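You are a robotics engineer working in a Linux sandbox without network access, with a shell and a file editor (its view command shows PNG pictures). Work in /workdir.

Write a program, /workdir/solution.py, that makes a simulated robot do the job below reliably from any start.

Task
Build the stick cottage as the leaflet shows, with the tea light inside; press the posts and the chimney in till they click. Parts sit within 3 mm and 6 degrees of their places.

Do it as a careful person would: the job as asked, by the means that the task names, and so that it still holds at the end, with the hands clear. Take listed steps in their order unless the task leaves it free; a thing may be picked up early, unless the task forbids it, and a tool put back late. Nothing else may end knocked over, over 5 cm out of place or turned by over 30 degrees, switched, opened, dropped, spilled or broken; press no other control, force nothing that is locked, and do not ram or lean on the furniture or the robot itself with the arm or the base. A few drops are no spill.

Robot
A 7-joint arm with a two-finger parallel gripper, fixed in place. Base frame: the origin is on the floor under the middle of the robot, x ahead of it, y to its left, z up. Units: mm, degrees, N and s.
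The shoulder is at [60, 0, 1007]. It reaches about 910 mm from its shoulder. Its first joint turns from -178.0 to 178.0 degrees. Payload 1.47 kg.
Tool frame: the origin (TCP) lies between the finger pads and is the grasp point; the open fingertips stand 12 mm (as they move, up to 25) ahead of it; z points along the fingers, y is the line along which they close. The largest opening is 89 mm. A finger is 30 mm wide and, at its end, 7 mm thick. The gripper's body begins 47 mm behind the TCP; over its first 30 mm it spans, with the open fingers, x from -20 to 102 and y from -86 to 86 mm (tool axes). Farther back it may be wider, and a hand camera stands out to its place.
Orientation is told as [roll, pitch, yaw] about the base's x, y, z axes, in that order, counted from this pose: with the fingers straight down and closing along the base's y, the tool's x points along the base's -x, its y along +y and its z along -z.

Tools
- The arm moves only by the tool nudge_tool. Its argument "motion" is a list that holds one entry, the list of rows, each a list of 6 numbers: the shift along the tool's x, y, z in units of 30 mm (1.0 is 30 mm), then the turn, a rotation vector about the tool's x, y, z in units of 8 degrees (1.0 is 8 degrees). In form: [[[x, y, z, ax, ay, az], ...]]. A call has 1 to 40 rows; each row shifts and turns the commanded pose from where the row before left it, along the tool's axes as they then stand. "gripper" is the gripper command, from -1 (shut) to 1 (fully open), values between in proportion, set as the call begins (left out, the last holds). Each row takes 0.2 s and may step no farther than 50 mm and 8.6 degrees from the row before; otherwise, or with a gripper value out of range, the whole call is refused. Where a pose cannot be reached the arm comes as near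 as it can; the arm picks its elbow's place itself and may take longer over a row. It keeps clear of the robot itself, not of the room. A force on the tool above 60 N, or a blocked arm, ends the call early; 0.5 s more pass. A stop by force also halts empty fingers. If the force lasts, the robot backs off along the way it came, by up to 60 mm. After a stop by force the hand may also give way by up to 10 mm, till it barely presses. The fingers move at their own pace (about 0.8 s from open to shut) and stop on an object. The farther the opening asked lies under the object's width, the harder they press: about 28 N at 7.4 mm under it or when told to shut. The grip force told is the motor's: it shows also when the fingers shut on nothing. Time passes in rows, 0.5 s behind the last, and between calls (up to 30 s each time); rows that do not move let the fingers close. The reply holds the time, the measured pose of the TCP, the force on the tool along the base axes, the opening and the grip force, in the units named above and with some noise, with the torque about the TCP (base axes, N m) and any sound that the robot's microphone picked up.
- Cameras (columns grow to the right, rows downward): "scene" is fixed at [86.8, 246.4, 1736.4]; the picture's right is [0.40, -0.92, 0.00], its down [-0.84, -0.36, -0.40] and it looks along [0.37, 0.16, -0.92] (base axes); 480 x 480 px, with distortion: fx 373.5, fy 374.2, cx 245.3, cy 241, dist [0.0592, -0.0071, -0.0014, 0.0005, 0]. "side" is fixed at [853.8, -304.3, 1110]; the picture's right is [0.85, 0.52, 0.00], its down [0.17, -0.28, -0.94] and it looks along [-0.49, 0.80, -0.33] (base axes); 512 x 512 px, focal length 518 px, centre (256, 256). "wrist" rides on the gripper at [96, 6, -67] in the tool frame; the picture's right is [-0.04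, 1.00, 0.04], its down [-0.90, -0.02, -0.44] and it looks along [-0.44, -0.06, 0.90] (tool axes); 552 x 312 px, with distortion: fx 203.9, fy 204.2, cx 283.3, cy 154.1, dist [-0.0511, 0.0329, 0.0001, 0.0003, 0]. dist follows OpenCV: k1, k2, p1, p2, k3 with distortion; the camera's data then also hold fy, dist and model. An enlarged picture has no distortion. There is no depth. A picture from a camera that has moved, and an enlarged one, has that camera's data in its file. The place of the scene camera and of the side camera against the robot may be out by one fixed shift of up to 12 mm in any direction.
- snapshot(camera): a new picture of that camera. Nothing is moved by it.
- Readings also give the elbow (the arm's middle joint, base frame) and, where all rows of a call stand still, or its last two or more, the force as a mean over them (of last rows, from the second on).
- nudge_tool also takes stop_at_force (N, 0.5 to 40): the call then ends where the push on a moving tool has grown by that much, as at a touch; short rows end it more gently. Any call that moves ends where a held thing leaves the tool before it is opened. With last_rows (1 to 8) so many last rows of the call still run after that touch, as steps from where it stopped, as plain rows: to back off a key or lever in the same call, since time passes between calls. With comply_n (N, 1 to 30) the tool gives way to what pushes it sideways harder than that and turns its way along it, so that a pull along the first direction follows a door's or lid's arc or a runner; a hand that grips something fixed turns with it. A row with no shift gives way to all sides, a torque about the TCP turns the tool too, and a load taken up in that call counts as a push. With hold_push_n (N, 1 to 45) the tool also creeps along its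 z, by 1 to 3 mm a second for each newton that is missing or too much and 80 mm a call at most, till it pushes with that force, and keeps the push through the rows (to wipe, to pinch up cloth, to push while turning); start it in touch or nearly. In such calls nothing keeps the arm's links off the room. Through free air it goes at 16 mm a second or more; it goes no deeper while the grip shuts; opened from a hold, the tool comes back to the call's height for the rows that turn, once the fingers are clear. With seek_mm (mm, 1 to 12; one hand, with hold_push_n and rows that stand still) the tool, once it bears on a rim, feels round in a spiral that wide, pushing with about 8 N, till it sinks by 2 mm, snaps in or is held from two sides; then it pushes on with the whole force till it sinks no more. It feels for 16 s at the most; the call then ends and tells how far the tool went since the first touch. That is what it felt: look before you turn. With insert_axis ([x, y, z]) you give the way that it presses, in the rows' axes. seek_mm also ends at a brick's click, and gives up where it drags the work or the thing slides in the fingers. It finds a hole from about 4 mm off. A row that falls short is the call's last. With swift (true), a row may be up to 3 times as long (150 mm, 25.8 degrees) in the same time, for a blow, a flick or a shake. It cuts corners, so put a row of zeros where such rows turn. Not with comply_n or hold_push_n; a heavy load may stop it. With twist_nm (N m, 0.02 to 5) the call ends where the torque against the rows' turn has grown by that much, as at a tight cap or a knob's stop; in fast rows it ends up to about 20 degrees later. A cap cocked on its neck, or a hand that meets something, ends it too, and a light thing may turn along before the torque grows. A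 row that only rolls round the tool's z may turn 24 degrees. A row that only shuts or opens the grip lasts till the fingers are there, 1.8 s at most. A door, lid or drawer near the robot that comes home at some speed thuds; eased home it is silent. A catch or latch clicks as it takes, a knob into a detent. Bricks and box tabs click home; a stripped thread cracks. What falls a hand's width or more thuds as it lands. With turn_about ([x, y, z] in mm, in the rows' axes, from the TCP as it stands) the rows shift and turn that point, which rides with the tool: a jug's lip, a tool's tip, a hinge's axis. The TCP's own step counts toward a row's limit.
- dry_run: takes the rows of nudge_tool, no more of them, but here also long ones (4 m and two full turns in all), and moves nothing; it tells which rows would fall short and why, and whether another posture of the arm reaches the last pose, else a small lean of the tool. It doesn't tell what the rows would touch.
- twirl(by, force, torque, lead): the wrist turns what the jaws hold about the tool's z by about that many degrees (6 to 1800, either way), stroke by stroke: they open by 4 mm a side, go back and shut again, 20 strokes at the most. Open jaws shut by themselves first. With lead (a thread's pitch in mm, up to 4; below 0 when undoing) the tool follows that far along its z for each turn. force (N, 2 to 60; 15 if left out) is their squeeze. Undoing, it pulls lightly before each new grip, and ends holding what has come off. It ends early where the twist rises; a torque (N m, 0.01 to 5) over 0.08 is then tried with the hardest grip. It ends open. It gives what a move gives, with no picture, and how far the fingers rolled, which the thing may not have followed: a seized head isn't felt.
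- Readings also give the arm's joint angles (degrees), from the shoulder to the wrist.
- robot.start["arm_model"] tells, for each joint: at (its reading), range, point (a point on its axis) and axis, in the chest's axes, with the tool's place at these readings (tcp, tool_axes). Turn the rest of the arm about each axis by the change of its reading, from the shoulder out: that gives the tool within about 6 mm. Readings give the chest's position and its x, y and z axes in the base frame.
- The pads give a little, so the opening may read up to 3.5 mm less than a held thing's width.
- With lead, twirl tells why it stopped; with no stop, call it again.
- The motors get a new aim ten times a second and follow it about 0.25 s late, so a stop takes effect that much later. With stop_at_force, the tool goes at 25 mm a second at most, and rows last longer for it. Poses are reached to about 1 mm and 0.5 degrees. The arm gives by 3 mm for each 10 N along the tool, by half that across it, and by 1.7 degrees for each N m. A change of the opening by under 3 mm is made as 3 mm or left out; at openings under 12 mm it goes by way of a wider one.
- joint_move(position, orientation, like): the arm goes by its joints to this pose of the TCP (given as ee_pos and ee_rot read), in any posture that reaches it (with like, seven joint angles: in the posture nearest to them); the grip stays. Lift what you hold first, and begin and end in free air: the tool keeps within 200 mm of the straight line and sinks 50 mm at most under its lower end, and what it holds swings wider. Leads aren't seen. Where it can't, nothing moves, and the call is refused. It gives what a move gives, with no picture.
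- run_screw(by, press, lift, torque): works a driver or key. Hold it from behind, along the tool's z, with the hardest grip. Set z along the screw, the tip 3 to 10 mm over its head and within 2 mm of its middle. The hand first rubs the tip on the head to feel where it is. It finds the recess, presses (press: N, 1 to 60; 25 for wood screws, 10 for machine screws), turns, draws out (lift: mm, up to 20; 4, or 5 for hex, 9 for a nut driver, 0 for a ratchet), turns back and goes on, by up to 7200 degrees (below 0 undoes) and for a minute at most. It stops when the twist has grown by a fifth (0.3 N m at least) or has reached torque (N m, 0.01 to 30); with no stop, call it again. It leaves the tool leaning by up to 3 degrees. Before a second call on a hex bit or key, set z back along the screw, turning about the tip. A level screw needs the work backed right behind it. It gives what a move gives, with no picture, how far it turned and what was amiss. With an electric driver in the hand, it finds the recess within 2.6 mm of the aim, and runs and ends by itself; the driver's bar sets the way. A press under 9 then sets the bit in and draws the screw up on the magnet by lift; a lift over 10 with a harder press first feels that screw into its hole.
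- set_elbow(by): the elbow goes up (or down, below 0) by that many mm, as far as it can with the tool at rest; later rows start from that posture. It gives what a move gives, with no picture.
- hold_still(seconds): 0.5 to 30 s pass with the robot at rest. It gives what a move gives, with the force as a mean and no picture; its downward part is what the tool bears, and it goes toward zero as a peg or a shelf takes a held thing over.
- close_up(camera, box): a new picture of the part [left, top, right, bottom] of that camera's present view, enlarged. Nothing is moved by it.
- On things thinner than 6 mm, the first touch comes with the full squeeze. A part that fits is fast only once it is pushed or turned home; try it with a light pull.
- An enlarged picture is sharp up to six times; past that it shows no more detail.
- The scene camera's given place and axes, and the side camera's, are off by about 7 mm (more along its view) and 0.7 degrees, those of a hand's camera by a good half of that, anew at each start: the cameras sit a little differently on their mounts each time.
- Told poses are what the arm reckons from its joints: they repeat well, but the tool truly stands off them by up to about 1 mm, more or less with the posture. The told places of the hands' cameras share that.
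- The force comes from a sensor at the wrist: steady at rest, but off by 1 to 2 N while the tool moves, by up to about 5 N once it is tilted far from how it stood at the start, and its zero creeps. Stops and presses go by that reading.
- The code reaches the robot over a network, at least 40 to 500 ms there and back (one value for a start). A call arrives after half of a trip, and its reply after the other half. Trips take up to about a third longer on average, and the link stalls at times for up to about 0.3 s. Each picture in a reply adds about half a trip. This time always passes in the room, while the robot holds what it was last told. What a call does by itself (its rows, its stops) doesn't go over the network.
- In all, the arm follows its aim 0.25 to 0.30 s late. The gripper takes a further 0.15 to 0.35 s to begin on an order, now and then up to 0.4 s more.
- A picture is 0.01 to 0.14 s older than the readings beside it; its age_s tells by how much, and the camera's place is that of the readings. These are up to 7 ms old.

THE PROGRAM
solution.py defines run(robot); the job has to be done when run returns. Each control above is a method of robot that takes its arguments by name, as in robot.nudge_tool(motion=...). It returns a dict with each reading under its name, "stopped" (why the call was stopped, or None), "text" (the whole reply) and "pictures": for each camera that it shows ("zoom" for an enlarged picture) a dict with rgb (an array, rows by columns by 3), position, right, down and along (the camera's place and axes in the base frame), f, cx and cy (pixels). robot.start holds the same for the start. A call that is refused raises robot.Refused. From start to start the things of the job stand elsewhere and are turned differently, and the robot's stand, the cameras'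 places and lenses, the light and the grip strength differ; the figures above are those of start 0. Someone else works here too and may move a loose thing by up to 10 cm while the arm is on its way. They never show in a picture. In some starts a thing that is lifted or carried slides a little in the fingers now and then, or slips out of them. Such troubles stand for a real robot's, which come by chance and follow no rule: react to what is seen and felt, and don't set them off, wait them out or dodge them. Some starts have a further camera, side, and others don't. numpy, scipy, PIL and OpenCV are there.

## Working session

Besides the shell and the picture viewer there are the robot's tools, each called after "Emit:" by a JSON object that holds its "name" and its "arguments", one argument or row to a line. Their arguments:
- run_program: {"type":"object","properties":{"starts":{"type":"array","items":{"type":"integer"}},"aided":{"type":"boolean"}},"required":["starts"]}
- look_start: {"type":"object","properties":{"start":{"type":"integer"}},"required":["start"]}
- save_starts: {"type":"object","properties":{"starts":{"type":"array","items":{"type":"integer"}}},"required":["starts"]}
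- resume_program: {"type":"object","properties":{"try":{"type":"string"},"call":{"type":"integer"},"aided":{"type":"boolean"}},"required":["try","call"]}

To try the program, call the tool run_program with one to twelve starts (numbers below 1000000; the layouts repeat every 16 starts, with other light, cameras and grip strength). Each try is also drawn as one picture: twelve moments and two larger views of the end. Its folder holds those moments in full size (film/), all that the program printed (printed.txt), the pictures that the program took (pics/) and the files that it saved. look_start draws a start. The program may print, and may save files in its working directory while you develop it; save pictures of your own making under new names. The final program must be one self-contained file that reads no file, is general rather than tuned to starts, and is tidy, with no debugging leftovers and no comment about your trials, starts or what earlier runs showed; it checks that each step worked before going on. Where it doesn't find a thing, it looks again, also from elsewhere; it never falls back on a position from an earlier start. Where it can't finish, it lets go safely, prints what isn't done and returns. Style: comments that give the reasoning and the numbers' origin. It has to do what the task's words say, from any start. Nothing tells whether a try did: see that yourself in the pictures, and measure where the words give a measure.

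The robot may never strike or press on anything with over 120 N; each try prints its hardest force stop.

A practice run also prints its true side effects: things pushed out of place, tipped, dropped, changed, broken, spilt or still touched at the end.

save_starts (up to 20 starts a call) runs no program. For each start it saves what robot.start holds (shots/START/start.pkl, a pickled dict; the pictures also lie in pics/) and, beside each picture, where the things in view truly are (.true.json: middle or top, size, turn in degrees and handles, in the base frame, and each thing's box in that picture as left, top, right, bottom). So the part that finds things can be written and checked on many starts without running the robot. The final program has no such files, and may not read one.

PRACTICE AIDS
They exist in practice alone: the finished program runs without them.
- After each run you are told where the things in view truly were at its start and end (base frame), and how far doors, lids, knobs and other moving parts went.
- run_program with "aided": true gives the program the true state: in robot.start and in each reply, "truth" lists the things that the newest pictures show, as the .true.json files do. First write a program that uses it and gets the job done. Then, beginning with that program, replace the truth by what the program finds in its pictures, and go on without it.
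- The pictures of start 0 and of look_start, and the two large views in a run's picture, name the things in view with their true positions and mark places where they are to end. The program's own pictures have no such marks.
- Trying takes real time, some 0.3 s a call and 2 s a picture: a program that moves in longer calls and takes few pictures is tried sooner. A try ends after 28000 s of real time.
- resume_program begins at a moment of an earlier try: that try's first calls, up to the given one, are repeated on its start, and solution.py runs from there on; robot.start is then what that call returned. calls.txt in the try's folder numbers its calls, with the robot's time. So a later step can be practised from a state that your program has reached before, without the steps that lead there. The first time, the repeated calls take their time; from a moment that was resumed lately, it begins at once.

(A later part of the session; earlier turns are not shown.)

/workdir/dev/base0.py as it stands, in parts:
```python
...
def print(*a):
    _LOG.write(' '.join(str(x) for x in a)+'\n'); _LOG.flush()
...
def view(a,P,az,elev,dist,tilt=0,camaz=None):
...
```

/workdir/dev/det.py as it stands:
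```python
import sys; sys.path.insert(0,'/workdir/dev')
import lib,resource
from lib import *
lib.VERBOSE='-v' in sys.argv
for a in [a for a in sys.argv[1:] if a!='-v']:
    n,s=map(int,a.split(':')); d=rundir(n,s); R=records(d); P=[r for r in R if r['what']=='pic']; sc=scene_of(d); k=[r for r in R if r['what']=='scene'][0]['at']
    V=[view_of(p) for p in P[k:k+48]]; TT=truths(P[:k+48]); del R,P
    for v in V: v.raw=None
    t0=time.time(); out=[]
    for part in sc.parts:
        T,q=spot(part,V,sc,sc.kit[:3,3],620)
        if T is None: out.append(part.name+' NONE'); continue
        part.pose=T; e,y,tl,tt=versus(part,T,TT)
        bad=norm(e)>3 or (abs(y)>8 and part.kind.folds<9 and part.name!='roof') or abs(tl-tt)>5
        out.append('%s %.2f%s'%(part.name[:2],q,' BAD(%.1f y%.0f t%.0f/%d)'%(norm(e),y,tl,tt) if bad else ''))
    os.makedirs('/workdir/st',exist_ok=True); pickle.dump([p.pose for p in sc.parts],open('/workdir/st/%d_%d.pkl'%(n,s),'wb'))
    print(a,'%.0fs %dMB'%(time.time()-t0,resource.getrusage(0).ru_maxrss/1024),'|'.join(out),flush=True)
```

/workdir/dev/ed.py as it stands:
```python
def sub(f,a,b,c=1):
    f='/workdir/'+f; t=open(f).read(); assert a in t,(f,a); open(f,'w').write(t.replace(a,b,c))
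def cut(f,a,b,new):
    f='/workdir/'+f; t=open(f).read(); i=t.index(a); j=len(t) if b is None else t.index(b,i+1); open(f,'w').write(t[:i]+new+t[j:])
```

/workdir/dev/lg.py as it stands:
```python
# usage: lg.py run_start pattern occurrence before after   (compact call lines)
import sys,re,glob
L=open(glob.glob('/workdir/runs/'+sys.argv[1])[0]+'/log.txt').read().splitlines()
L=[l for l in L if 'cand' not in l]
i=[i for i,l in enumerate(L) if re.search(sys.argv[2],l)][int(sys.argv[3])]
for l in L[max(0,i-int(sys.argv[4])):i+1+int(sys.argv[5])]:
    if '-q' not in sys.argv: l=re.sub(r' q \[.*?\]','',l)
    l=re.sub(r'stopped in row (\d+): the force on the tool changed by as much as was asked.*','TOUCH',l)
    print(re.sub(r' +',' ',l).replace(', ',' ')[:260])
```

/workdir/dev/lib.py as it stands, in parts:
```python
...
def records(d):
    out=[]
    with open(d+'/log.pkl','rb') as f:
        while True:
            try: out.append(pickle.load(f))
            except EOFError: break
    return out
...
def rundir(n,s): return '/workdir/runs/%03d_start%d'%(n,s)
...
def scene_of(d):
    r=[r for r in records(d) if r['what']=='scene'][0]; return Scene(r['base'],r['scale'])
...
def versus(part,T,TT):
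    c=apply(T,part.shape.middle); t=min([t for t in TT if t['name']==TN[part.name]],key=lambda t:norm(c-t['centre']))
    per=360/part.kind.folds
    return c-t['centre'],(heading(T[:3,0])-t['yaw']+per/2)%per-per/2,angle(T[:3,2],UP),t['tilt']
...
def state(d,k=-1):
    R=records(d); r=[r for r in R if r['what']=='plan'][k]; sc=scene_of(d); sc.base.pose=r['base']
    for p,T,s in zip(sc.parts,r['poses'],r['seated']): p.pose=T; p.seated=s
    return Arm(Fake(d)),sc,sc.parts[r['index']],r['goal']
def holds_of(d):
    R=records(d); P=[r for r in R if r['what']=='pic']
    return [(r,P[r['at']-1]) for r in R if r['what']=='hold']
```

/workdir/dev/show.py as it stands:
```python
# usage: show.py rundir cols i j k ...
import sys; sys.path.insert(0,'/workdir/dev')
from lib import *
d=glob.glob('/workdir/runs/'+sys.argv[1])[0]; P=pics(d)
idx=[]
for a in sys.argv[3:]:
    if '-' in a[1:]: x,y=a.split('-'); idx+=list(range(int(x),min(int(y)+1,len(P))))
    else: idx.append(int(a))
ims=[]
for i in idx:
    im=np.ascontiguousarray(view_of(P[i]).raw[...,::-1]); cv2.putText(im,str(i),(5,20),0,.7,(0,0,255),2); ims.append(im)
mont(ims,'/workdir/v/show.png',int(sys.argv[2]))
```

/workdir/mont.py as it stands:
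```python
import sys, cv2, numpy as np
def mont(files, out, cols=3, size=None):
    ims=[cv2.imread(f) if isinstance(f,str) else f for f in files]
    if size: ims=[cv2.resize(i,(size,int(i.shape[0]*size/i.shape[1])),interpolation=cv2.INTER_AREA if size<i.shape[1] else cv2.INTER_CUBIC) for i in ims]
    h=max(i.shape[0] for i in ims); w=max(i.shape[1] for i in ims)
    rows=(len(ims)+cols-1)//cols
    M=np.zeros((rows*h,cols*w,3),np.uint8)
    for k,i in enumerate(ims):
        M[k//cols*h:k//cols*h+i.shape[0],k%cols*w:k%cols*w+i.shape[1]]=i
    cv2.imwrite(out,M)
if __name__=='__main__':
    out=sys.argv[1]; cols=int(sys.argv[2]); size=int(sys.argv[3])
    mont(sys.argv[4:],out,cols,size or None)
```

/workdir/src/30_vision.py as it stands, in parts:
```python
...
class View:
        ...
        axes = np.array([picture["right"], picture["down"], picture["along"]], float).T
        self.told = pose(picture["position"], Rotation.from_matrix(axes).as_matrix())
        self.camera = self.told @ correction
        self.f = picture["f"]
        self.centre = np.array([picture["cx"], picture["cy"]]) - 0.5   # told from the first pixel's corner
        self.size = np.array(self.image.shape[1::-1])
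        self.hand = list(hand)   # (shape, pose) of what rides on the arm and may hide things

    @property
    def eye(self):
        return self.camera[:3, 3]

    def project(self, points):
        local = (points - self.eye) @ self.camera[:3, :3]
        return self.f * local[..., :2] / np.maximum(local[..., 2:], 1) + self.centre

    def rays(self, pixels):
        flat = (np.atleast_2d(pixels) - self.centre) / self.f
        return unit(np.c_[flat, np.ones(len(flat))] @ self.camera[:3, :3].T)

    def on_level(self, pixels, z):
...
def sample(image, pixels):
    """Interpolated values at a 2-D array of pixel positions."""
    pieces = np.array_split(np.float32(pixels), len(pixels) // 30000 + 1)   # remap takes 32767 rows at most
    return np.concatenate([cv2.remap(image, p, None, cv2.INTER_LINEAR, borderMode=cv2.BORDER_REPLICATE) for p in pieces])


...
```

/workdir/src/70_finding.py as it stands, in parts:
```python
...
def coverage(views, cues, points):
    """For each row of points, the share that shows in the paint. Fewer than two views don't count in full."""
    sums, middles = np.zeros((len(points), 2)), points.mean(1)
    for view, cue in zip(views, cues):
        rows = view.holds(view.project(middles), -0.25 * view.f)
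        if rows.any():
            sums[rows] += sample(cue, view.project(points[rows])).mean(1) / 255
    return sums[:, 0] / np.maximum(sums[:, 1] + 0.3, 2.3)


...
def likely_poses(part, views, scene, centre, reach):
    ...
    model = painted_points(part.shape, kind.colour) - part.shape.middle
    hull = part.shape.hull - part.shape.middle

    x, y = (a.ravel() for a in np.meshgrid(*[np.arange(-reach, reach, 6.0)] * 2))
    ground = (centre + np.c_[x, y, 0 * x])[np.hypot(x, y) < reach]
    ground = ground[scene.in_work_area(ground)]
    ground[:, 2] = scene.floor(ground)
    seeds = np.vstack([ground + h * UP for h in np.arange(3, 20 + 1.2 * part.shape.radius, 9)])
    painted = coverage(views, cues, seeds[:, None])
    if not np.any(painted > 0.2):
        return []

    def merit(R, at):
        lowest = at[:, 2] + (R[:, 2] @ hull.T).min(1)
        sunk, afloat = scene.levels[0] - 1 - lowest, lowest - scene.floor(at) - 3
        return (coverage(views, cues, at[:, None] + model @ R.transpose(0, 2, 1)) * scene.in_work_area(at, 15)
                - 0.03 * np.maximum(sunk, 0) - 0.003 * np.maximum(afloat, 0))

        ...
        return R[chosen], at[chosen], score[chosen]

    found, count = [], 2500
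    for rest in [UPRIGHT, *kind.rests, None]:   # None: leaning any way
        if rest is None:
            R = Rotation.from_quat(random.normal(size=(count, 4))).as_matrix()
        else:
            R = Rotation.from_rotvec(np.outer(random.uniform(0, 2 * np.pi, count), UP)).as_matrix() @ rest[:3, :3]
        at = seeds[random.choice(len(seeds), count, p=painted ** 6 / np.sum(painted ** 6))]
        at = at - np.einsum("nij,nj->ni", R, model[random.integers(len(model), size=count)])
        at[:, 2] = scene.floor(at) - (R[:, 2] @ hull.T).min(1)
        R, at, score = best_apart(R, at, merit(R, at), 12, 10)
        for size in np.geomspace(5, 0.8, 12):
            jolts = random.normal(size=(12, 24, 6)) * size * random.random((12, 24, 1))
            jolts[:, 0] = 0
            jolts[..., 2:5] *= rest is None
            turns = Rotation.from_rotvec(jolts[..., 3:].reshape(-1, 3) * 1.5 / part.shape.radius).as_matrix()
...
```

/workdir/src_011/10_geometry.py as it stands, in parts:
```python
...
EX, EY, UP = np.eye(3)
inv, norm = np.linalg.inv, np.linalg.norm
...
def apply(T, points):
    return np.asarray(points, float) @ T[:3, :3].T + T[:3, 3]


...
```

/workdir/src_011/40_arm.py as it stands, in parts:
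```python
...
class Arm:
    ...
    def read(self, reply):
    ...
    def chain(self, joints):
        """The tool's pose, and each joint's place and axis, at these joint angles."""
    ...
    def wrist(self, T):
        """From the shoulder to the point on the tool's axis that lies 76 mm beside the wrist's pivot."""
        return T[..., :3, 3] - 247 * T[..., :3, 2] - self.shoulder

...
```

```bash
cd /workdir && export OMP_NUM_THREADS=1 OPENBLAS_NUM_THREADS=1 && python3 - <<'E'
f='src/70_finding.py'
t=open(f).read().replace("painted = coverage","odds = coverage").replace("np.any(painted > 0.2)","np.any(odds > 0.2)").replace("p=painted ** 6 / np.sum(painted ** 6)","p=odds ** 6 / np.sum(odds ** 6)"); open(f,'w').write(t)
E
python3 dev/det.py 11:7 11:0 11:4 11:5 11:6 11:8 & python3 -m cProfile -s tottime dev/det.py 11:13 | head -16;  python3 dev/det.py 11:9 11:11 11:14 11:15; wait; grep -E '^ +\.' runs/011_start2/log.txt | sed -E 's/F \[.*\] w [0-9.]+//' | cut -c1-150 | tail -22
```

```text
11:7 29s 208MB ro 0.77|pl 0.87|wi 0.79|wi 0.76|do 0.80|ch 0.83|te 0.81|po 0.91|po 0.83|po 0.79|po 0.75|fe 0.77|fe 0.77
11:13 32s 211MB ro 0.78|pl 0.78|wi 0.67|wi 0.66|do 0.71|ch 0.80|te 0.83|po 0.79|po 0.79|po 0.72|po 0.72|fe 0.72|fe 0.66
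         9349578 function calls (9333314 primitive calls) in 32.886 seconds

   Ordered by: internal time

   ncalls  tottime  percall  cumtime  percall filename:lineno(function)
    69888    7.922    0.000    7.955    0.000 30_vision.py:45(project)
   202728    5.517    0.000    5.517    0.000 {method 'reduce' of 'numpy.ufunc' objects}
    31730    2.839    0.000    2.839    0.000 {method 'reduceat' of 'numpy.ufunc' objects}
    14925    2.712    0.000    2.712    0.000 {remap}
    15861    1.720    0.000    4.856    0.000 10_geometry.py:128(cast)
      559    1.637    0.003   17.774    0.032 70_finding.py:27(coverage)
    55888    0.670    0.000    2.154    0.000 numeric.py:1556(cross)
    30996    0.634    0.000    1.970    0.000 30_vision.py:57(holds)
   337763    0.533    0.000    0.836    0.000 numeric.py:1420(normalize_axis_tuple)
     4572    0.511    0.000    8.403    0.002 30_vision.py:82(first_hits)
11:0 28s 274MB ro 0.81|pl 0.88|wi 0.80|wi 0.79|do 0.79|ch 0.81|te 0.51 BAD(1.7 y3 t13/26)|po 0.87|po 0.79|po 0.80|po 0.77|fe 0.79|fe 0.70
11:9 28s 212MB ro 0.81|pl 0.82|wi 0.75|wi 0.74|do 0.74|ch 0.75|te 0.82|po 0.78|po 0.85|po 0.83|po 0.72|fe 0.73|fe 0.67
11:4 28s 281MB ro 0.76|pl 0.82|wi 0.73|wi 0.73|do 0.78|ch 0.87|te 0.78|po 0.84|po 0.78|po 0.75|po 0.73|fe 0.76|fe 0.71
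11:11 28s 277MB ro 0.80|pl 0.79|wi 0.72|wi 0.71|do 0.78|ch 0.83|te 0.79|po 0.75|po 0.78|po 0.77|po 0.79|fe 0.77|fe 0.80
11:5 28s 281MB ro 0.81|pl 0.81|wi 0.82|wi 0.78|do 0.80|ch 0.87|te 0.84|po 0.85|po 0.79|po 0.77|po 0.78|fe 0.82|fe 0.79
11:14 28s 277MB ro 0.81|pl 0.87|wi 0.82|wi 0.83|do 0.81|ch 0.80|te 0.85|po 0.79|po 0.75|po 0.76|po 0.80|fe 0.73|fe 0.70
11:6 27s 295MB ro 0.82|pl 0.76|wi 0.81|wi 0.79|do 0.82|ch 0.84|te 0.77|po 0.87|po 0.83|po 0.82|po 0.76|fe 0.79|fe 0.73
11:15 27s 298MB ro 0.82|pl 0.81|wi 0.82|wi 0.77|do 0.74|ch 0.85|te 0.86|po 0.87|po 0.86|po 0.80|po 0.77|fe 0.78|fe 0.70
11:8 29s 295MB ro 0.86|pl 0.78|wi 0.77|wi 0.78|do 0.78|ch 0.80|te 0.83|po 0.80|po 0.78|po 0.77|po 0.77|fe 0.76|fe 0.74
      .0 t0/0 [425.0, 322.7, 1060.5] [-0.1, 0.0, 0.0]  q [39, 1, 2, 99, 0, 78, -138]  
      .2 t4/3 [260.9, 391.7, 1126.6] [0.3, 20.1, -116.9]  q [60, -22, 2, 119, 0, 62, 0]  
      .5 t6/6 [213.2, 310.1, 1088.0] [-0.3, 21.2, -117.0]  q [61, -43, 1, 140, 1, 61, 0]  
      .8 t12/10 [154.4, 355.6, 1089.9] [-0.1, 3.9, 132.1]  q [33, -24, 34, 115, 9, 86, 112]  
      .11 t15/14 [152.1, 348.2, 938.9] [-12.8, -0.6, 130.5]  q [39, -34, 38, 150, 19, 48, 112]  
      .14 t18/17 [388.0, 464.5, 945.6] [3.4, 0.1, 135.4]  q [33, 24, 25, 89, -10, 71, 106]  
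      .17 t23/21 [386.5, 287.9, 922.9] [-20.6, 6.8, -124.9]  q [3, -2, 28, 128, 26, 59, -39]  
      .20 t26/24 [193.0, 269.1, 1002.6] [-0.1, 33.5, -116.4]  q [32, -74, 26, 167, 42, 55, -31]  
      .23 t30/27 [283.0, 447.5, 926.5] [0.1, 0.0, -116.9]  q [17, 11, 48, 113, -10, 58, 8]  
      .26 t33/31 [90.6, 434.7, 922.8] [20.6, 6.8, -107.8]  q [34, -3, 60, 128, -22, 57, 36]  
      .29 t37/35 [275.6, 572.7, 931.3] [-14.4, -0.6, -12.6]  q [48, 54, 49, 51, -37, 101, -82]  
      .32 t41/38 [281.8, 280.1, 938.5] [13.0, -0.6, -3.5]  q [-72, 48, 125, 149, -39, 57, -95]  
      .35 t46/42 [288.5, 285.8, 1088.9] [0.0, 3.8, -5.4]  q [-8, -30, 43, 115, 22, 91, -145]  
      .39 t54/51 [314.0, 485.6, 913.8] [-0.1, 0.2, -117.5]  q [-62, -37, 110, 101, 37, 68, -24]  
      .40 t55/52 [313.9, 484.8, 793.1] [-0.2, -0.1, -117.9]  q [-67, -46, 121, 106, 48, 56, -30]  
      .41 t58/55 [313.8, 484.7, 781.9] [-0.2, -0.1, -117.9]  q [-68, -47, 122, 106, 49, 55, -31] stopped in row 8: the force on the tool changed by as
      .42 t59/56 [313.6, 484.4, 913.0] [0.2, 0.2, -117.4]  q [-62, -36, 111, 102, 36, 67, -24]  
      .44 t65/62 [-58.1, 604.3, 983.6] [-0.4, -3.5, -25.1]  q [-67, -32, 164, 70, 5, 80, -56] stopped in row 21: the arm was blocked (arm near the rob
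```

```bash
cd /workdir && export OMP_NUM_THREADS=1 OPENBLAS_NUM_THREADS=1 && python3 - <<'E'
import sys; sys.path.insert(0,'dev')
from ed import *
f='src/70_finding.py'
sub(f,"            sums[rows] += sample(cue, view.project(points[rows])).mean(1) / 255\n",
"""            shown = sample(cue, cv2.perspectiveTransform(np.float32(points[rows]), view.matrix))
            sums[rows] += cv2.reduce(shown, 1, cv2.REDUCE_AVG, dtype=cv2.CV_32F)[:, 0] / 255
""")
sub('src/30_vision.py',"    def project(self, points):",'''    @property
    def matrix(self):
        return np.c_[self.f * EX, self.f * EY, [*self.centre, 1]] @ inv(self.camera)[:3]

    def project(self, points):''')
E
python3 dev/det.py 11:7; cat > solution.py <<'E'
def run(robot):
    r=robot.start; print(r['joint angles'],r['elbow'],r['ee_pos'],r['time_s'])
    for by in (500,500):
        try:
            r=robot.set_elbow(by=by); print(r['joint angles'],r['elbow'],r['ee_pos'],r['ee_rot'],r['time_s'],r['stopped'],r['text'][:200])
        except robot.Refused as e: print(e)
E
```

```text
11:7 21s 205MB ro 0.77|pl 0.87|wi 0.79|wi 0.76|do 0.80|ch 0.83|te 0.81|po 0.91|po 0.83|po 0.79|po 0.75|fe 0.77|fe 0.77
```

Emit:
{"name": "resume_program", "arguments": {
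  "try": "011_start2",
  "call": 42,
  "aided": true
}}

```text
start 2: the program ran to its end; ended at 60 s after 2 calls; force stops 0; side effects: none; picture: runs/012_start2/film.png
truly, at the start (base frame, mm): plain wall panel middle [170.0, 608.0, 780.0], turned -36.0 degrees; window panel middle [56.0, 692.0, 780.0], turned -36.0 degrees; window panel middle [109.0, 525.0, 780.0], turned -36.0 degrees; door panel middle [-6.0, 608.0, 780.0], turned -36.0 degrees; battery tea light middle [313.0, 158.0, 752.0], turned -173.0 degrees; stick roof middle [600.0, 316.0, 776.0], turned 169.0 degrees; picket fence middle [479.0, 122.0, 765.0], turned 131.0 degrees; picket fence middle [535.0, 191.0, 765.0], turned 160.0 degrees; grooved post middle [75.0, 415.0, 794.0], turned -36.0 degrees; grooved post middle [7.0, 455.0, 792.0], turned 140.0 degrees; grooved post middle [-19.0, 484.0, 794.0], turned 144.0 degrees; grooved post middle [-67.0, 518.0, 794.0], turned -36.0 degrees; chimney middle [410.0, 97.0, 750.0], turned -114.0 degrees; garden baseboard middle [272.0, 428.0, 750.0], turned -36.0 degrees; cottage kit board middle [261.0, 413.0, 748.0], turned -36.0 degrees; leaflet middle [490.0, 654.0, 871.0], turned -35.0 degrees
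truly, at the end (base frame, mm): plain wall panel middle [170.0, 608.0, 780.0], turned -36.0 degrees; window panel middle [56.0, 692.0, 780.0], turned -36.0 degrees; window panel middle [109.0, 525.0, 780.0], turned -36.0 degrees; door panel middle [-6.0, 608.0, 780.0], turned -36.0 degrees; battery tea light middle [313.0, 158.0, 752.0], turned -173.0 degrees; stick roof middle [600.0, 316.0, 776.0], turned 169.0 degrees; picket fence middle [479.0, 122.0, 765.0], turned 131.0 degrees; picket fence middle [535.0, 191.0, 765.0], turned 160.0 degrees; grooved post middle [75.0, 415.0, 794.0], turned -36.0 degrees; grooved post middle [7.0, 455.0, 792.0], turned 140.0 degrees; grooved post middle [-19.0, 484.0, 794.0], turned 144.0 degrees; grooved post middle [-67.0, 518.0, 794.0], turned -36.0 degrees; chimney middle [410.0, 97.0, 750.0], turned -114.0 degrees; garden baseboard middle [272.0, 428.0, 750.0], turned -36.0 degrees; cottage kit board middle [261.0, 413.0, 748.0], turned -36.0 degrees; leaflet middle [490.0, 654.0, 871.0], turned -35.0 degrees
[-62.2, -36.0, 111.8, 102.0, 36.0, 67.3, -24.0] [15.0, 188.8, 1233.0] [313.6, 484.5, 913.1] 59.4
500 is not a number from -400 to 400
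500 is not a number from -400 to 400
```

```bash
cd /workdir && sed -i 's/(500,500)/(400,400)/' solution.py
```

```text
(no output)
```

Emit:
{"name": "resume_program", "arguments": {
  "try": "011_start2",
  "call": 42,
  "aided": true
}}

```text
start 2: the program ran to its end; ended at 62 s after 2 calls; force stops 0; side effects: none; picture: runs/013_start2/film.png
truly, at the start (base frame, mm): plain wall panel middle [170.0, 608.0, 780.0], turned -36.0 degrees; window panel middle [56.0, 692.0, 780.0], turned -36.0 degrees; window panel middle [109.0, 525.0, 780.0], turned -36.0 degrees; door panel middle [-6.0, 608.0, 780.0], turned -36.0 degrees; battery tea light middle [313.0, 158.0, 752.0], turned -173.0 degrees; stick roof middle [600.0, 316.0, 776.0], turned 169.0 degrees; picket fence middle [479.0, 122.0, 765.0], turned 131.0 degrees; picket fence middle [535.0, 191.0, 765.0], turned 160.0 degrees; grooved post middle [75.0, 415.0, 794.0], turned -36.0 degrees; grooved post middle [7.0, 455.0, 792.0], turned 140.0 degrees; grooved post middle [-19.0, 484.0, 794.0], turned 144.0 degrees; grooved post middle [-67.0, 518.0, 794.0], turned -36.0 degrees; chimney middle [410.0, 97.0, 750.0], turned -114.0 degrees; garden baseboard middle [272.0, 428.0, 750.0], turned -36.0 degrees; cottage kit board middle [261.0, 413.0, 748.0], turned -36.0 degrees; leaflet middle [490.0, 654.0, 871.0], turned -35.0 degrees
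truly, at the end (base frame, mm): plain wall panel middle [170.0, 608.0, 780.0], turned -36.0 degrees; window panel middle [56.0, 692.0, 780.0], turned -36.0 degrees; window panel middle [109.0, 525.0, 780.0], turned -36.0 degrees; door panel middle [-6.0, 608.0, 780.0], turned -36.0 degrees; battery tea light middle [313.0, 158.0, 752.0], turned -173.0 degrees; stick roof middle [600.0, 316.0, 776.0], turned 169.0 degrees; picket fence middle [479.0, 122.0, 765.0], turned 131.0 degrees; picket fence middle [535.0, 191.0, 765.0], turned 160.0 degrees; grooved post middle [75.0, 415.0, 794.0], turned -36.0 degrees; grooved post middle [7.0, 455.0, 792.0], turned 140.0 degrees; grooved post middle [-19.0, 484.0, 794.0], turned 144.0 degrees; grooved post middle [-67.0, 518.0, 794.0], turned -36.0 degrees; chimney middle [410.0, 97.0, 750.0], turned -114.0 degrees; garden baseboard middle [272.0, 428.0, 750.0], turned -36.0 degrees; cottage kit board middle [261.0, 413.0, 748.0], turned -36.0 degrees; leaflet middle [490.0, 654.0, 871.0], turned -35.0 degrees
[-62.2, -36.0, 111.8, 102.0, 36.0, 67.3, -24.0] [15.0, 188.8, 1233.0] [313.6, 484.5, 913.1] 59.4
[-91.5, -19.6, 150.7, 103.7, 10.6, 59.3, -7.5] [88.9, 139.9, 1267.9] [313.4, 484.8, 913.1] [0.3, 0.2, -117.3] 60.9 None time_s: 60.9
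ee_pos: [313.4, 484.8, 913.1]
ee_rot: [0.3, 0.2, -117.3]
wrist_force: [0.2, 0.2, -0.2]
ft_torque: [-0.04, 0.02, 0.0]
width: 0.0
gripper_force: 20.8
joint angles: [-91.5, -19.6, 150.7, 103
[-91.4, -19.6, 150.6, 103.7, 10.8, 59.3, -7.5] [89.0, 141.1, 1268.1] [313.4, 484.9, 913.1] [0.3, 0.2, -117.4] 61.9 None time_s: 61.9
ee_pos: [313.4, 484.9, 913.1]
ee_rot: [0.3, 0.2, -117.4]
wrist_force: [-0.2, 0.3, -0.3]
ft_torque: [-0.04, -0.04, 0.0]
width: 0.0
gripper_force: 20.9
joint angles: [-91.4, -19.6, 150.6, 1
```

```bash
cd /workdir && export OMP_NUM_THREADS=1 OPENBLAS_NUM_THREADS=1 && python3 dev/lg.py 011_start14 'PLAN post False' 0 1 30 -q | cut -c1-220; cat runs/011_*/log.txt | grep 'dry:' | cut -c1-150 | sed -E 's/[0-9.]+/N/g' | sort | uniq -c | sort -rn | head; python3 - <<'E'
import sys; sys.path.insert(0,'dev')
from lib import *
arm,sc,part,goal=state(rundir(11,6))
print(arm.pivots,arm.limits.T)
for q4 in (23,30,34,36,38,40,45):
    T,pl,ax=arm.chain(np.array([0,60,0,q4,0,60,0.])); w=arm.wrist(T); a=w@T[:3,2]; print(q4,np.hypot(a,np.sqrt(w@w-a*a)-76).round(1),end='; ')
for s in (6,14):
    arm,sc,part,goal=state(rundir(11,s)); K=inv(sc.kit)
    print(s,apply(K,part.middle),(K@part.pose)[:3,2],apply(K,arm.shoulder),[apply(K,p.middle).round() for p in sc.parts if p.name=='post'])
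E
```

```text
searched post 0.90 [ 57.17 404.87 754.27]
PLAN post False 49.46 slant 15.04 74.99 askew 0.00 short 0 w 15.44
 .209 t253/395 [52.1 372.1 828.6] [0.0 15.0 -97.1] F [0.7 0.1 0.3] w 33.60 q [87 -10 4 160 -5 15 13] 
 pic 93
confirm [-0.25 0.5 -0.05 0.09 -0.02 0.01] 0.91
 shown 0.98
 .211 t254/397 [53.2 372.8 813.0] [0.0 14.9 -97.0] F [ 0.4 -0.2 0. ] w 33.60 q [86 -7 4 160 -7 11 15] 
 .212 t256/398 [52.9 372.9 773.5] [-0.3 15.5 -97.1] F [0.7 0. 0.2] w 33.60 q [82 2 4 160 -25 1 28] 
 pic 94
confirm [-0.09 -0.1 0.06 -0.02 -0.02 0.01] 0.93
 shown 0.98
 shown 0.99
 .214 t259/401 [52.8 372.7 773.4] [-0.3 15.5 -97.1] F [ 0.6 -0.1 0.2] w 15.60 q [82 2 4 160 -25 1 28] 
 .215 t261/404 [53.0 372.6 803.2] [-0.3 15.5 -97.1] F [0.7 0.2 0.1] w 15.60 q [84 -5 6 161 -7 8 15] 
 dry: would fall short: row 27 28 32 33 (row 27: the arm would meet the robot's body; short by 2.0 mm and 5.0 degrees; no clear posture reaches the last pose from here; it does with the tool turned by [-
 .217 t264/409 [46.2 516.3 1077.6] [-0.1 15.5 -96.9] F [0.5 0. 0. ] w 15.60 q [86 -5 5 109 -2 60 9] 
MISHAP it found no way there; nothing moved
 dry: would fall short: row 22 23 29 30 31 32 (row 22: the arm would meet the robot's body; short by 5.0 mm and 7.0 degrees; no clear posture reaches the last pose from here; it does with the tool turn
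 dry: would fall short: row 23 27 28 29 30 31 32 (row 23: the arm would meet the robot's body; short by 1.0 mm and 3.0 degrees; another posture of the arm reaches the last pose)
Traceback (most recent call last):
 File "solution.py" line 1753 in run
 builder.carry_out(to_do[0])
 ~~~~~~~~~~~~~~~~~^^^^^^^^^^
 File "solution.py" line 1701 in carry_out
 self.recover()
 ~~~~~~~~~~~~^^
 File "solution.py" line 1658 in recover
 return self.lay_down()
 ~~~~~~~~~~~~~^^
 File "solution.py" line 1677 in lay_down
 raise Hopeless(f"there is no place to put the {part.name} down")
<run_path>.Hopeless: there is no place to put the post down
      1    dry: would fall short: row N, N, N, N, N, N, N (row N: the arm would meet the robot's body; short by N mm and N degrees; another postur
      1    dry: would fall short: row N, N, N, N, N, N (row N: the arm would meet the robot's body; short by N mm and N degrees; no clear posture r
      1    dry: would fall short: row N, N, N, N (row N: the arm would meet the robot's body; short by N mm and N degrees; no clear posture reaches t
      1    dry: would fall short: row N, N, N (row N: the arm would meet the robot's body; short by N mm and N degrees; no clear posture reaches the l
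      1    dry: would fall short: row N, N, N (row N: the arm would meet the robot's body; short by N mm and N degrees; another posture of the arm re
      1    dry: would fall short: row N (row N: the arm would meet the robot's body; short by N mm and N degrees; no clear posture reaches the last pose
[[ 60.    0.    0. ]
 [ 60.    0.    0. ]
 [-13.5 -82.9 271.3]
 [ 18.6 -46.3 291.1]
 [249.7 216.4 261. ]
 [249.7 216.4 261. ]
 [299.9 273.6 164.1]] [[-167. -108. -167.   38. -167.  -87. -167.]
 [ 167.  110.  167.  173.  167.  170.  167.]]
23 648.7; 30 647.5; 34 645.7; 36 644.5; 38 643.2; 40 641.6; 45 636.8; 6 [-120.35    0.41    7.09] [0.26 0.96 0.  ] [  21.81 -585.78  277.16] [array([-58., 103.,  55.]), array([-262., -130.,   50.]), array([-310., -119.,   50.]), array([-120.,    0.,    7.])]
14 [-220.22 -146.65    7.76] [ 0.57 -0.82 -0.  ] [  53.15 -445.34  260.55] [array([-58., 105.,  55.]), array([-220., -147.,    8.]), array([-334., -111.,   52.]), array([ 58., 105.,  55.])]
```

```bash
cd /workdir && python3 dev/lg.py 011_start9 'PLAN plain' 0 0 64 | grep -v shown | cut -c1-130
```

```text
PLAN plain wall True 7.81 slant 15.24 14.99 askew 3.00 short 0 w 2.25
 .303 t431/579 [403.6 640.2 869.2] [-4.0 -14.4 133.7] F [0.2 0.6 0.2] w 20.80 
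 pic 118
confirm [-0.17 0.27 -0.05 -0.53 0.47 0.18] 0.83
 .305 t432/581 [404.7 641.4 853.4] [-3.1 -15.0 133.4] F [-0.4 -0.1 -0.4] w 20.80 
 .306 t435/583 [407.1 642.9 814.2] [-3.3 -14.6 133.5] F [0.4 0.5 0.1] w 20.80 
 pic 119
confirm [-0.29 0.23 -0.06 -0.12 -0.03 0.01] 0.88
 .308 t437/586 [406.0 642.3 814.3] [-2.7 -14.5 133.7] F [-0.7 -1.5 0.7] w 1.90 
 .309 t442/591 [406.7 642.4 901.8] [-3.3 -14.6 133.5] F [-0.1 0.2 0.4] w 1.90 
 .311 t444/594 [536.6 505.6 929.1] [0.3 -15.1 133.1] F [ 0.2 0. -0.1] w 1.90 
 pic 120
hold [-0.05 -0.2 -0.03 0.02 0.03 -0.25] 0.63
SLID [ 0.34 -0.12 -0.13 -0.08 0.12 -0.18] 0.73
 .313 t446/597 [536.1 505.4 916.2] [-0.5 -14.9 133.3] F [ 0.3 0.2 -0.4] w 1.90 
 pic 121
hold [-0.04 0.05 -0.05 -0.01 0.03 -0.15] 0.54
SLID [ 0.11 0.52 0.05 0.02 3.16 -0.36] 0.63
 pic 122
host [ 0.44 0.05 -0.02 0. -0. 0.01] 0.90
 .316 t449/601 [540.3 502.8 910.6] [0.4 -18.4 132.6] F [-0.3 -0. 0.2] w 1.90 
 .317 t452/607 [539.7 502.7 878.1] [0.5 -18.4 132.7] F [-0.5 0.8 -1.8] w 1.90 TOUCH
 .318 t454/610 [540.1 503.0 878.6] [0.5 -18.5 132.7] F [-1.9 0.7 2.6] w 1.90 
 .319 t455/612 [539.5 502.4 877.0] [0.3 -18.4 132.7] F [-1.2 1.3 3.3] w 1.90 
 .320 t457/615 [539.1 502.6 875.2] [0.2 -18.4 132.8] F [-1. 2. 4.2] w 1.90 
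 .321 t458/617 [539.7 502.7 874.6] [0.6 -18.5 132.7] F [-0.6 0.6 5.2] w 1.90 
 .322 t459/619 [539.7 502.7 874.6] [0.6 -18.5 132.7] F [-1.2 0.8 -0.8] w 1.90 
 .323 t461/622 [540.1 503.2 870.9] [0.7 -18.5 132.8] F [-0.6 0.2 -2.2] w 1.90 TOUCH
 .324 t462/624 [539.7 503.3 870.7] [0.6 -18.3 132.8] F [-0.5 0.3 -0. ] w 1.90 
 .325 t463/626 [539.8 502.8 870.7] [0.3 -18.5 133.0] F [-1.4 0.8 3.7] w 1.90 
 .326 t465/629 [539.8 502.8 870.4] [0.3 -18.6 132.7] F [-1. 0.9 5. ] w 1.90 
 .327 t466/631 [540.0 502.8 870.5] [0.8 -18.7 132.7] F [-0.4 1. 6.1] w 1.90 
 .328 t467/633 [540.0 502.8 870.2] [0.8 -18.7 132.6] F [-0.3 0.7 7.3] w 1.90 
 .329 t468/635 [539.4 501.8 870.3] [0.4 -18.8 132.5] F [-0.1 1.2 -0.6] w 1.90 
lowered [-0.71 -1.03 41.51 0.16 0.55 -0.15]
 .330 t471/639 [540.3 502.0 917.6] [0.4 -18.9 132.3] F [ 0.4 0.1 -0.5] w 1.90 
 pic 123
hold [-0.15 0.21 -0.06 -0.07 0.19 -0.49] 0.67
 .332 t473/642 [540.5 503.3 915.5] [0.1 -18.5 132.4] F [ 0.2 0.1 -0.1] w 1.90 
 pic 124
hold [-0.1 0.31 -0.1 -0. 0.19 -0.02] 0.72
 pic 125
host [-0.57 0.35 -0.01 -0. -0. -0.27] 0.91
 .335 t476/646 [540.5 502.3 910.2] [0.2 -18.5 131.9] F [-0. 0. -0.2] w 1.90 
 .336 t479/652 [540.0 502.1 881.2] [0.3 -18.6 132.0] F [-0.7 0.4 -0.4] w 1.90 TOUCH
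 .337 t480/655 [539.8 501.8 880.1] [0.3 -18.7 132.0] F [-1.4 0.5 1.1] w 1.90 
 .338 t482/658 [540.0 501.8 879.2] [0.3 -18.6 132.1] F [-1.1 0.8 1.5] w 1.90 
 .339 t483/660 [540.1 502.4 877.6] [0.4 -18.6 132.0] F [-1.4 -0.7 3.1] w 1.90 
 .340 t484/662 [540.1 502.3 877.6] [0.4 -18.6 132.1] F [-2. 1.1 -0.8] w 1.90 
 .341 t486/665 [540.1 502.2 873.5] [0.4 -18.6 132.1] F [-0.3 0.3 -1.8] w 1.90 TOUCH
 .342 t487/667 [540.2 502.3 873.5] [0.4 -18.6 132.1] F [-2.2 -0.3 0.9] w 1.90 
 .343 t489/670 [540.1 502.3 873.4] [0.2 -18.5 132.2] F [-2. -0.9 3.6] w 1.90 
 .344 t490/672 [540.0 502.2 873.2] [0.0 -18.6 132.2] F [-2.1 -0.4 5.8] w 1.90 
 .345 t491/674 [540.2 502.1 873.3] [0.4 -18.7 132.1] F [-1.7 0.4 -0.9] w 1.90 
lowered [-0.49 -0.61 44.81 -0.13 0.16 0.23]
 .346 t494/678 [540.4 502.6 915.4] [0.3 -18.6 132.0] F [-0.5 0.3 0.4] w 1.90 
 pic 126
hold [-0.2 -0.06 -0.09 0.11 0.23 -0.05] 0.66
```

```bash
cd /workdir && export OMP_NUM_THREADS=1 OPENBLAS_NUM_THREADS=1 && cat > dev/inhand.py <<'E'
# true in-hand error of the first (grasp-time) estimate for each hold
import sys; sys.path.insert(0,'/workdir/dev')
from lib import *
for d in sorted(glob.glob('/workdir/runs/%03d_start*'%int(sys.argv[1])),key=lambda d:int(d.split('start')[1])):
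    try: sc=scene_of(d)
    except Exception: continue
    out=[]; R=records(d); P=[r for r in R if r['what']=='pic']; H=None
    for r in R:
        if r['what']=='plan': H=None
        if r['what']!='hold': continue
        p=P[r['at']-1]; part=sc.parts[r['index']]
        new=H is None
        if new: H=r['H']; last=None
        e,y,tl,tt=versus(part,p['tool']@H,p['truth']); e=-e@p['tool'][:3,:3]
        cur=np.r_[e,tt-tl]
        if last is None or np.abs(cur-last).max()>1.2: out.append('%s#%d %s'%(part.name[:2],p['n'],' '.join('%.1f'%v for v in cur)) if np.abs(cur).max()>1.4 else part.name[:2]); last=cur
    print(d.split('start')[1],'|'.join(out))
E
python3 dev/inhand.py 11; python3 dev/show.py 011_start9 2 119 120 121 123
```

```text
0 po|po|po|po|te#119 1.1 -0.4 -2.2 0.9|pl|wi
2 
4 po|po|po|po|te
5 po|po|po|po|te|te#94 1.3 -0.1 1.9 0.7|pl#101 2.7 0.3 -1.0 -0.1|wi|wi|do#126 1.9 0.2 -0.3 -0.1|ro|ch|ch|fe|fe#157 -0.2 0.1 0.1 2.0|fe#158 -1.4 -0.6 -0.3 0.3|fe#160 -0.2 -0.0 -0.4 1.6|fe|fe#167 2.5 0.5 -1.2 0.9
6 po#63 -1.5 -0.3 1.4 -0.3
7 
8 po|po|po|po|te|pl|wi|wi|wi|do|ro|ro|ch#133 -0.1 1.1 -0.5 2.9|ch#134 -0.3 0.9 -0.3 1.5|fe|fe
9 po|po|po|po|te#113 0.6 0.7 -1.7 0.8|pl|pl
11 po|po|po|po|po|te#95 0.8 0.4 -2.1 0.9
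13 
14 po|po
15 po|po|po|po|te
```

View /workdir/v/show.png

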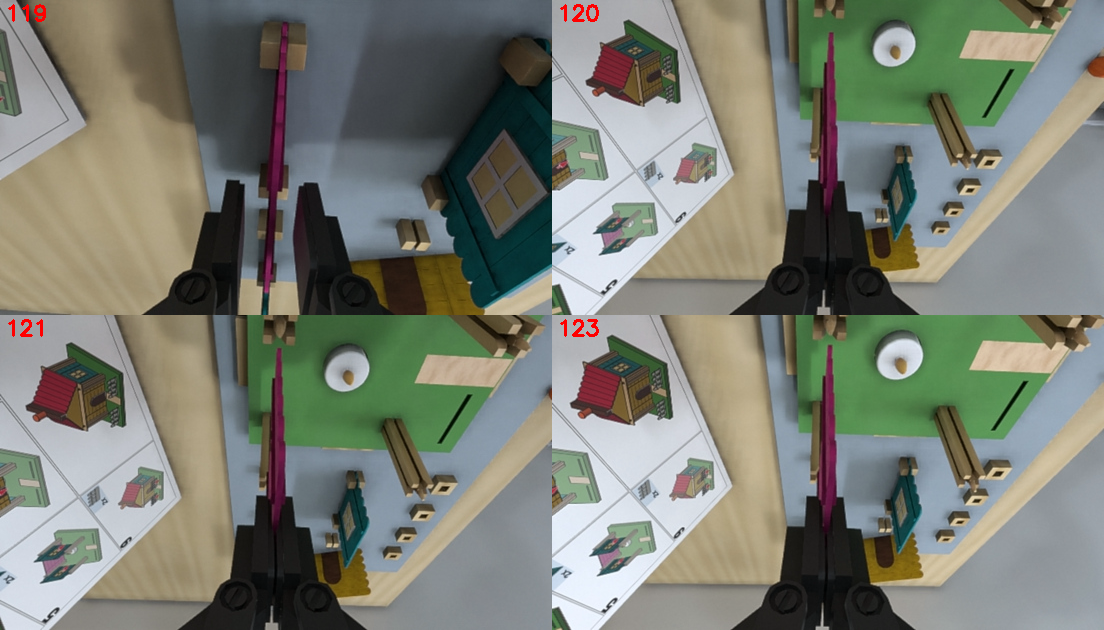

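```bash
cd /workdir && export OMP_NUM_THREADS=1 OPENBLAS_NUM_THREADS=1 && python3 - <<'E'
import sys; sys.path.insert(0,'dev')
from lib import *
print([(r['name'][:2],p['n']) for r,p in holds_of(rundir(11,5))])
E
python3 dev/show.py 011_start5 3 64 92 101 134 141 148 155 167 126
```

```text
[('po', 63), ('po', 64), ('po', 70), ('po', 71), ('po', 77), ('po', 78), ('po', 84), ('po', 85), ('te', 91), ('te', 92), ('te', 94), ('te', 95), ('pl', 101), ('pl', 102), ('wi', 108), ('wi', 109), ('wi', 119), ('wi', 120), ('do', 126), ('do', 127), ('ro', 133), ('ro', 134), ('ch', 140), ('ch', 141), ('ch', 147), ('ch', 148), ('fe', 154), ('fe', 155), ('fe', 157), ('fe', 158), ('fe', 160), ('fe', 161), ('fe', 167), ('fe', 168)]
```

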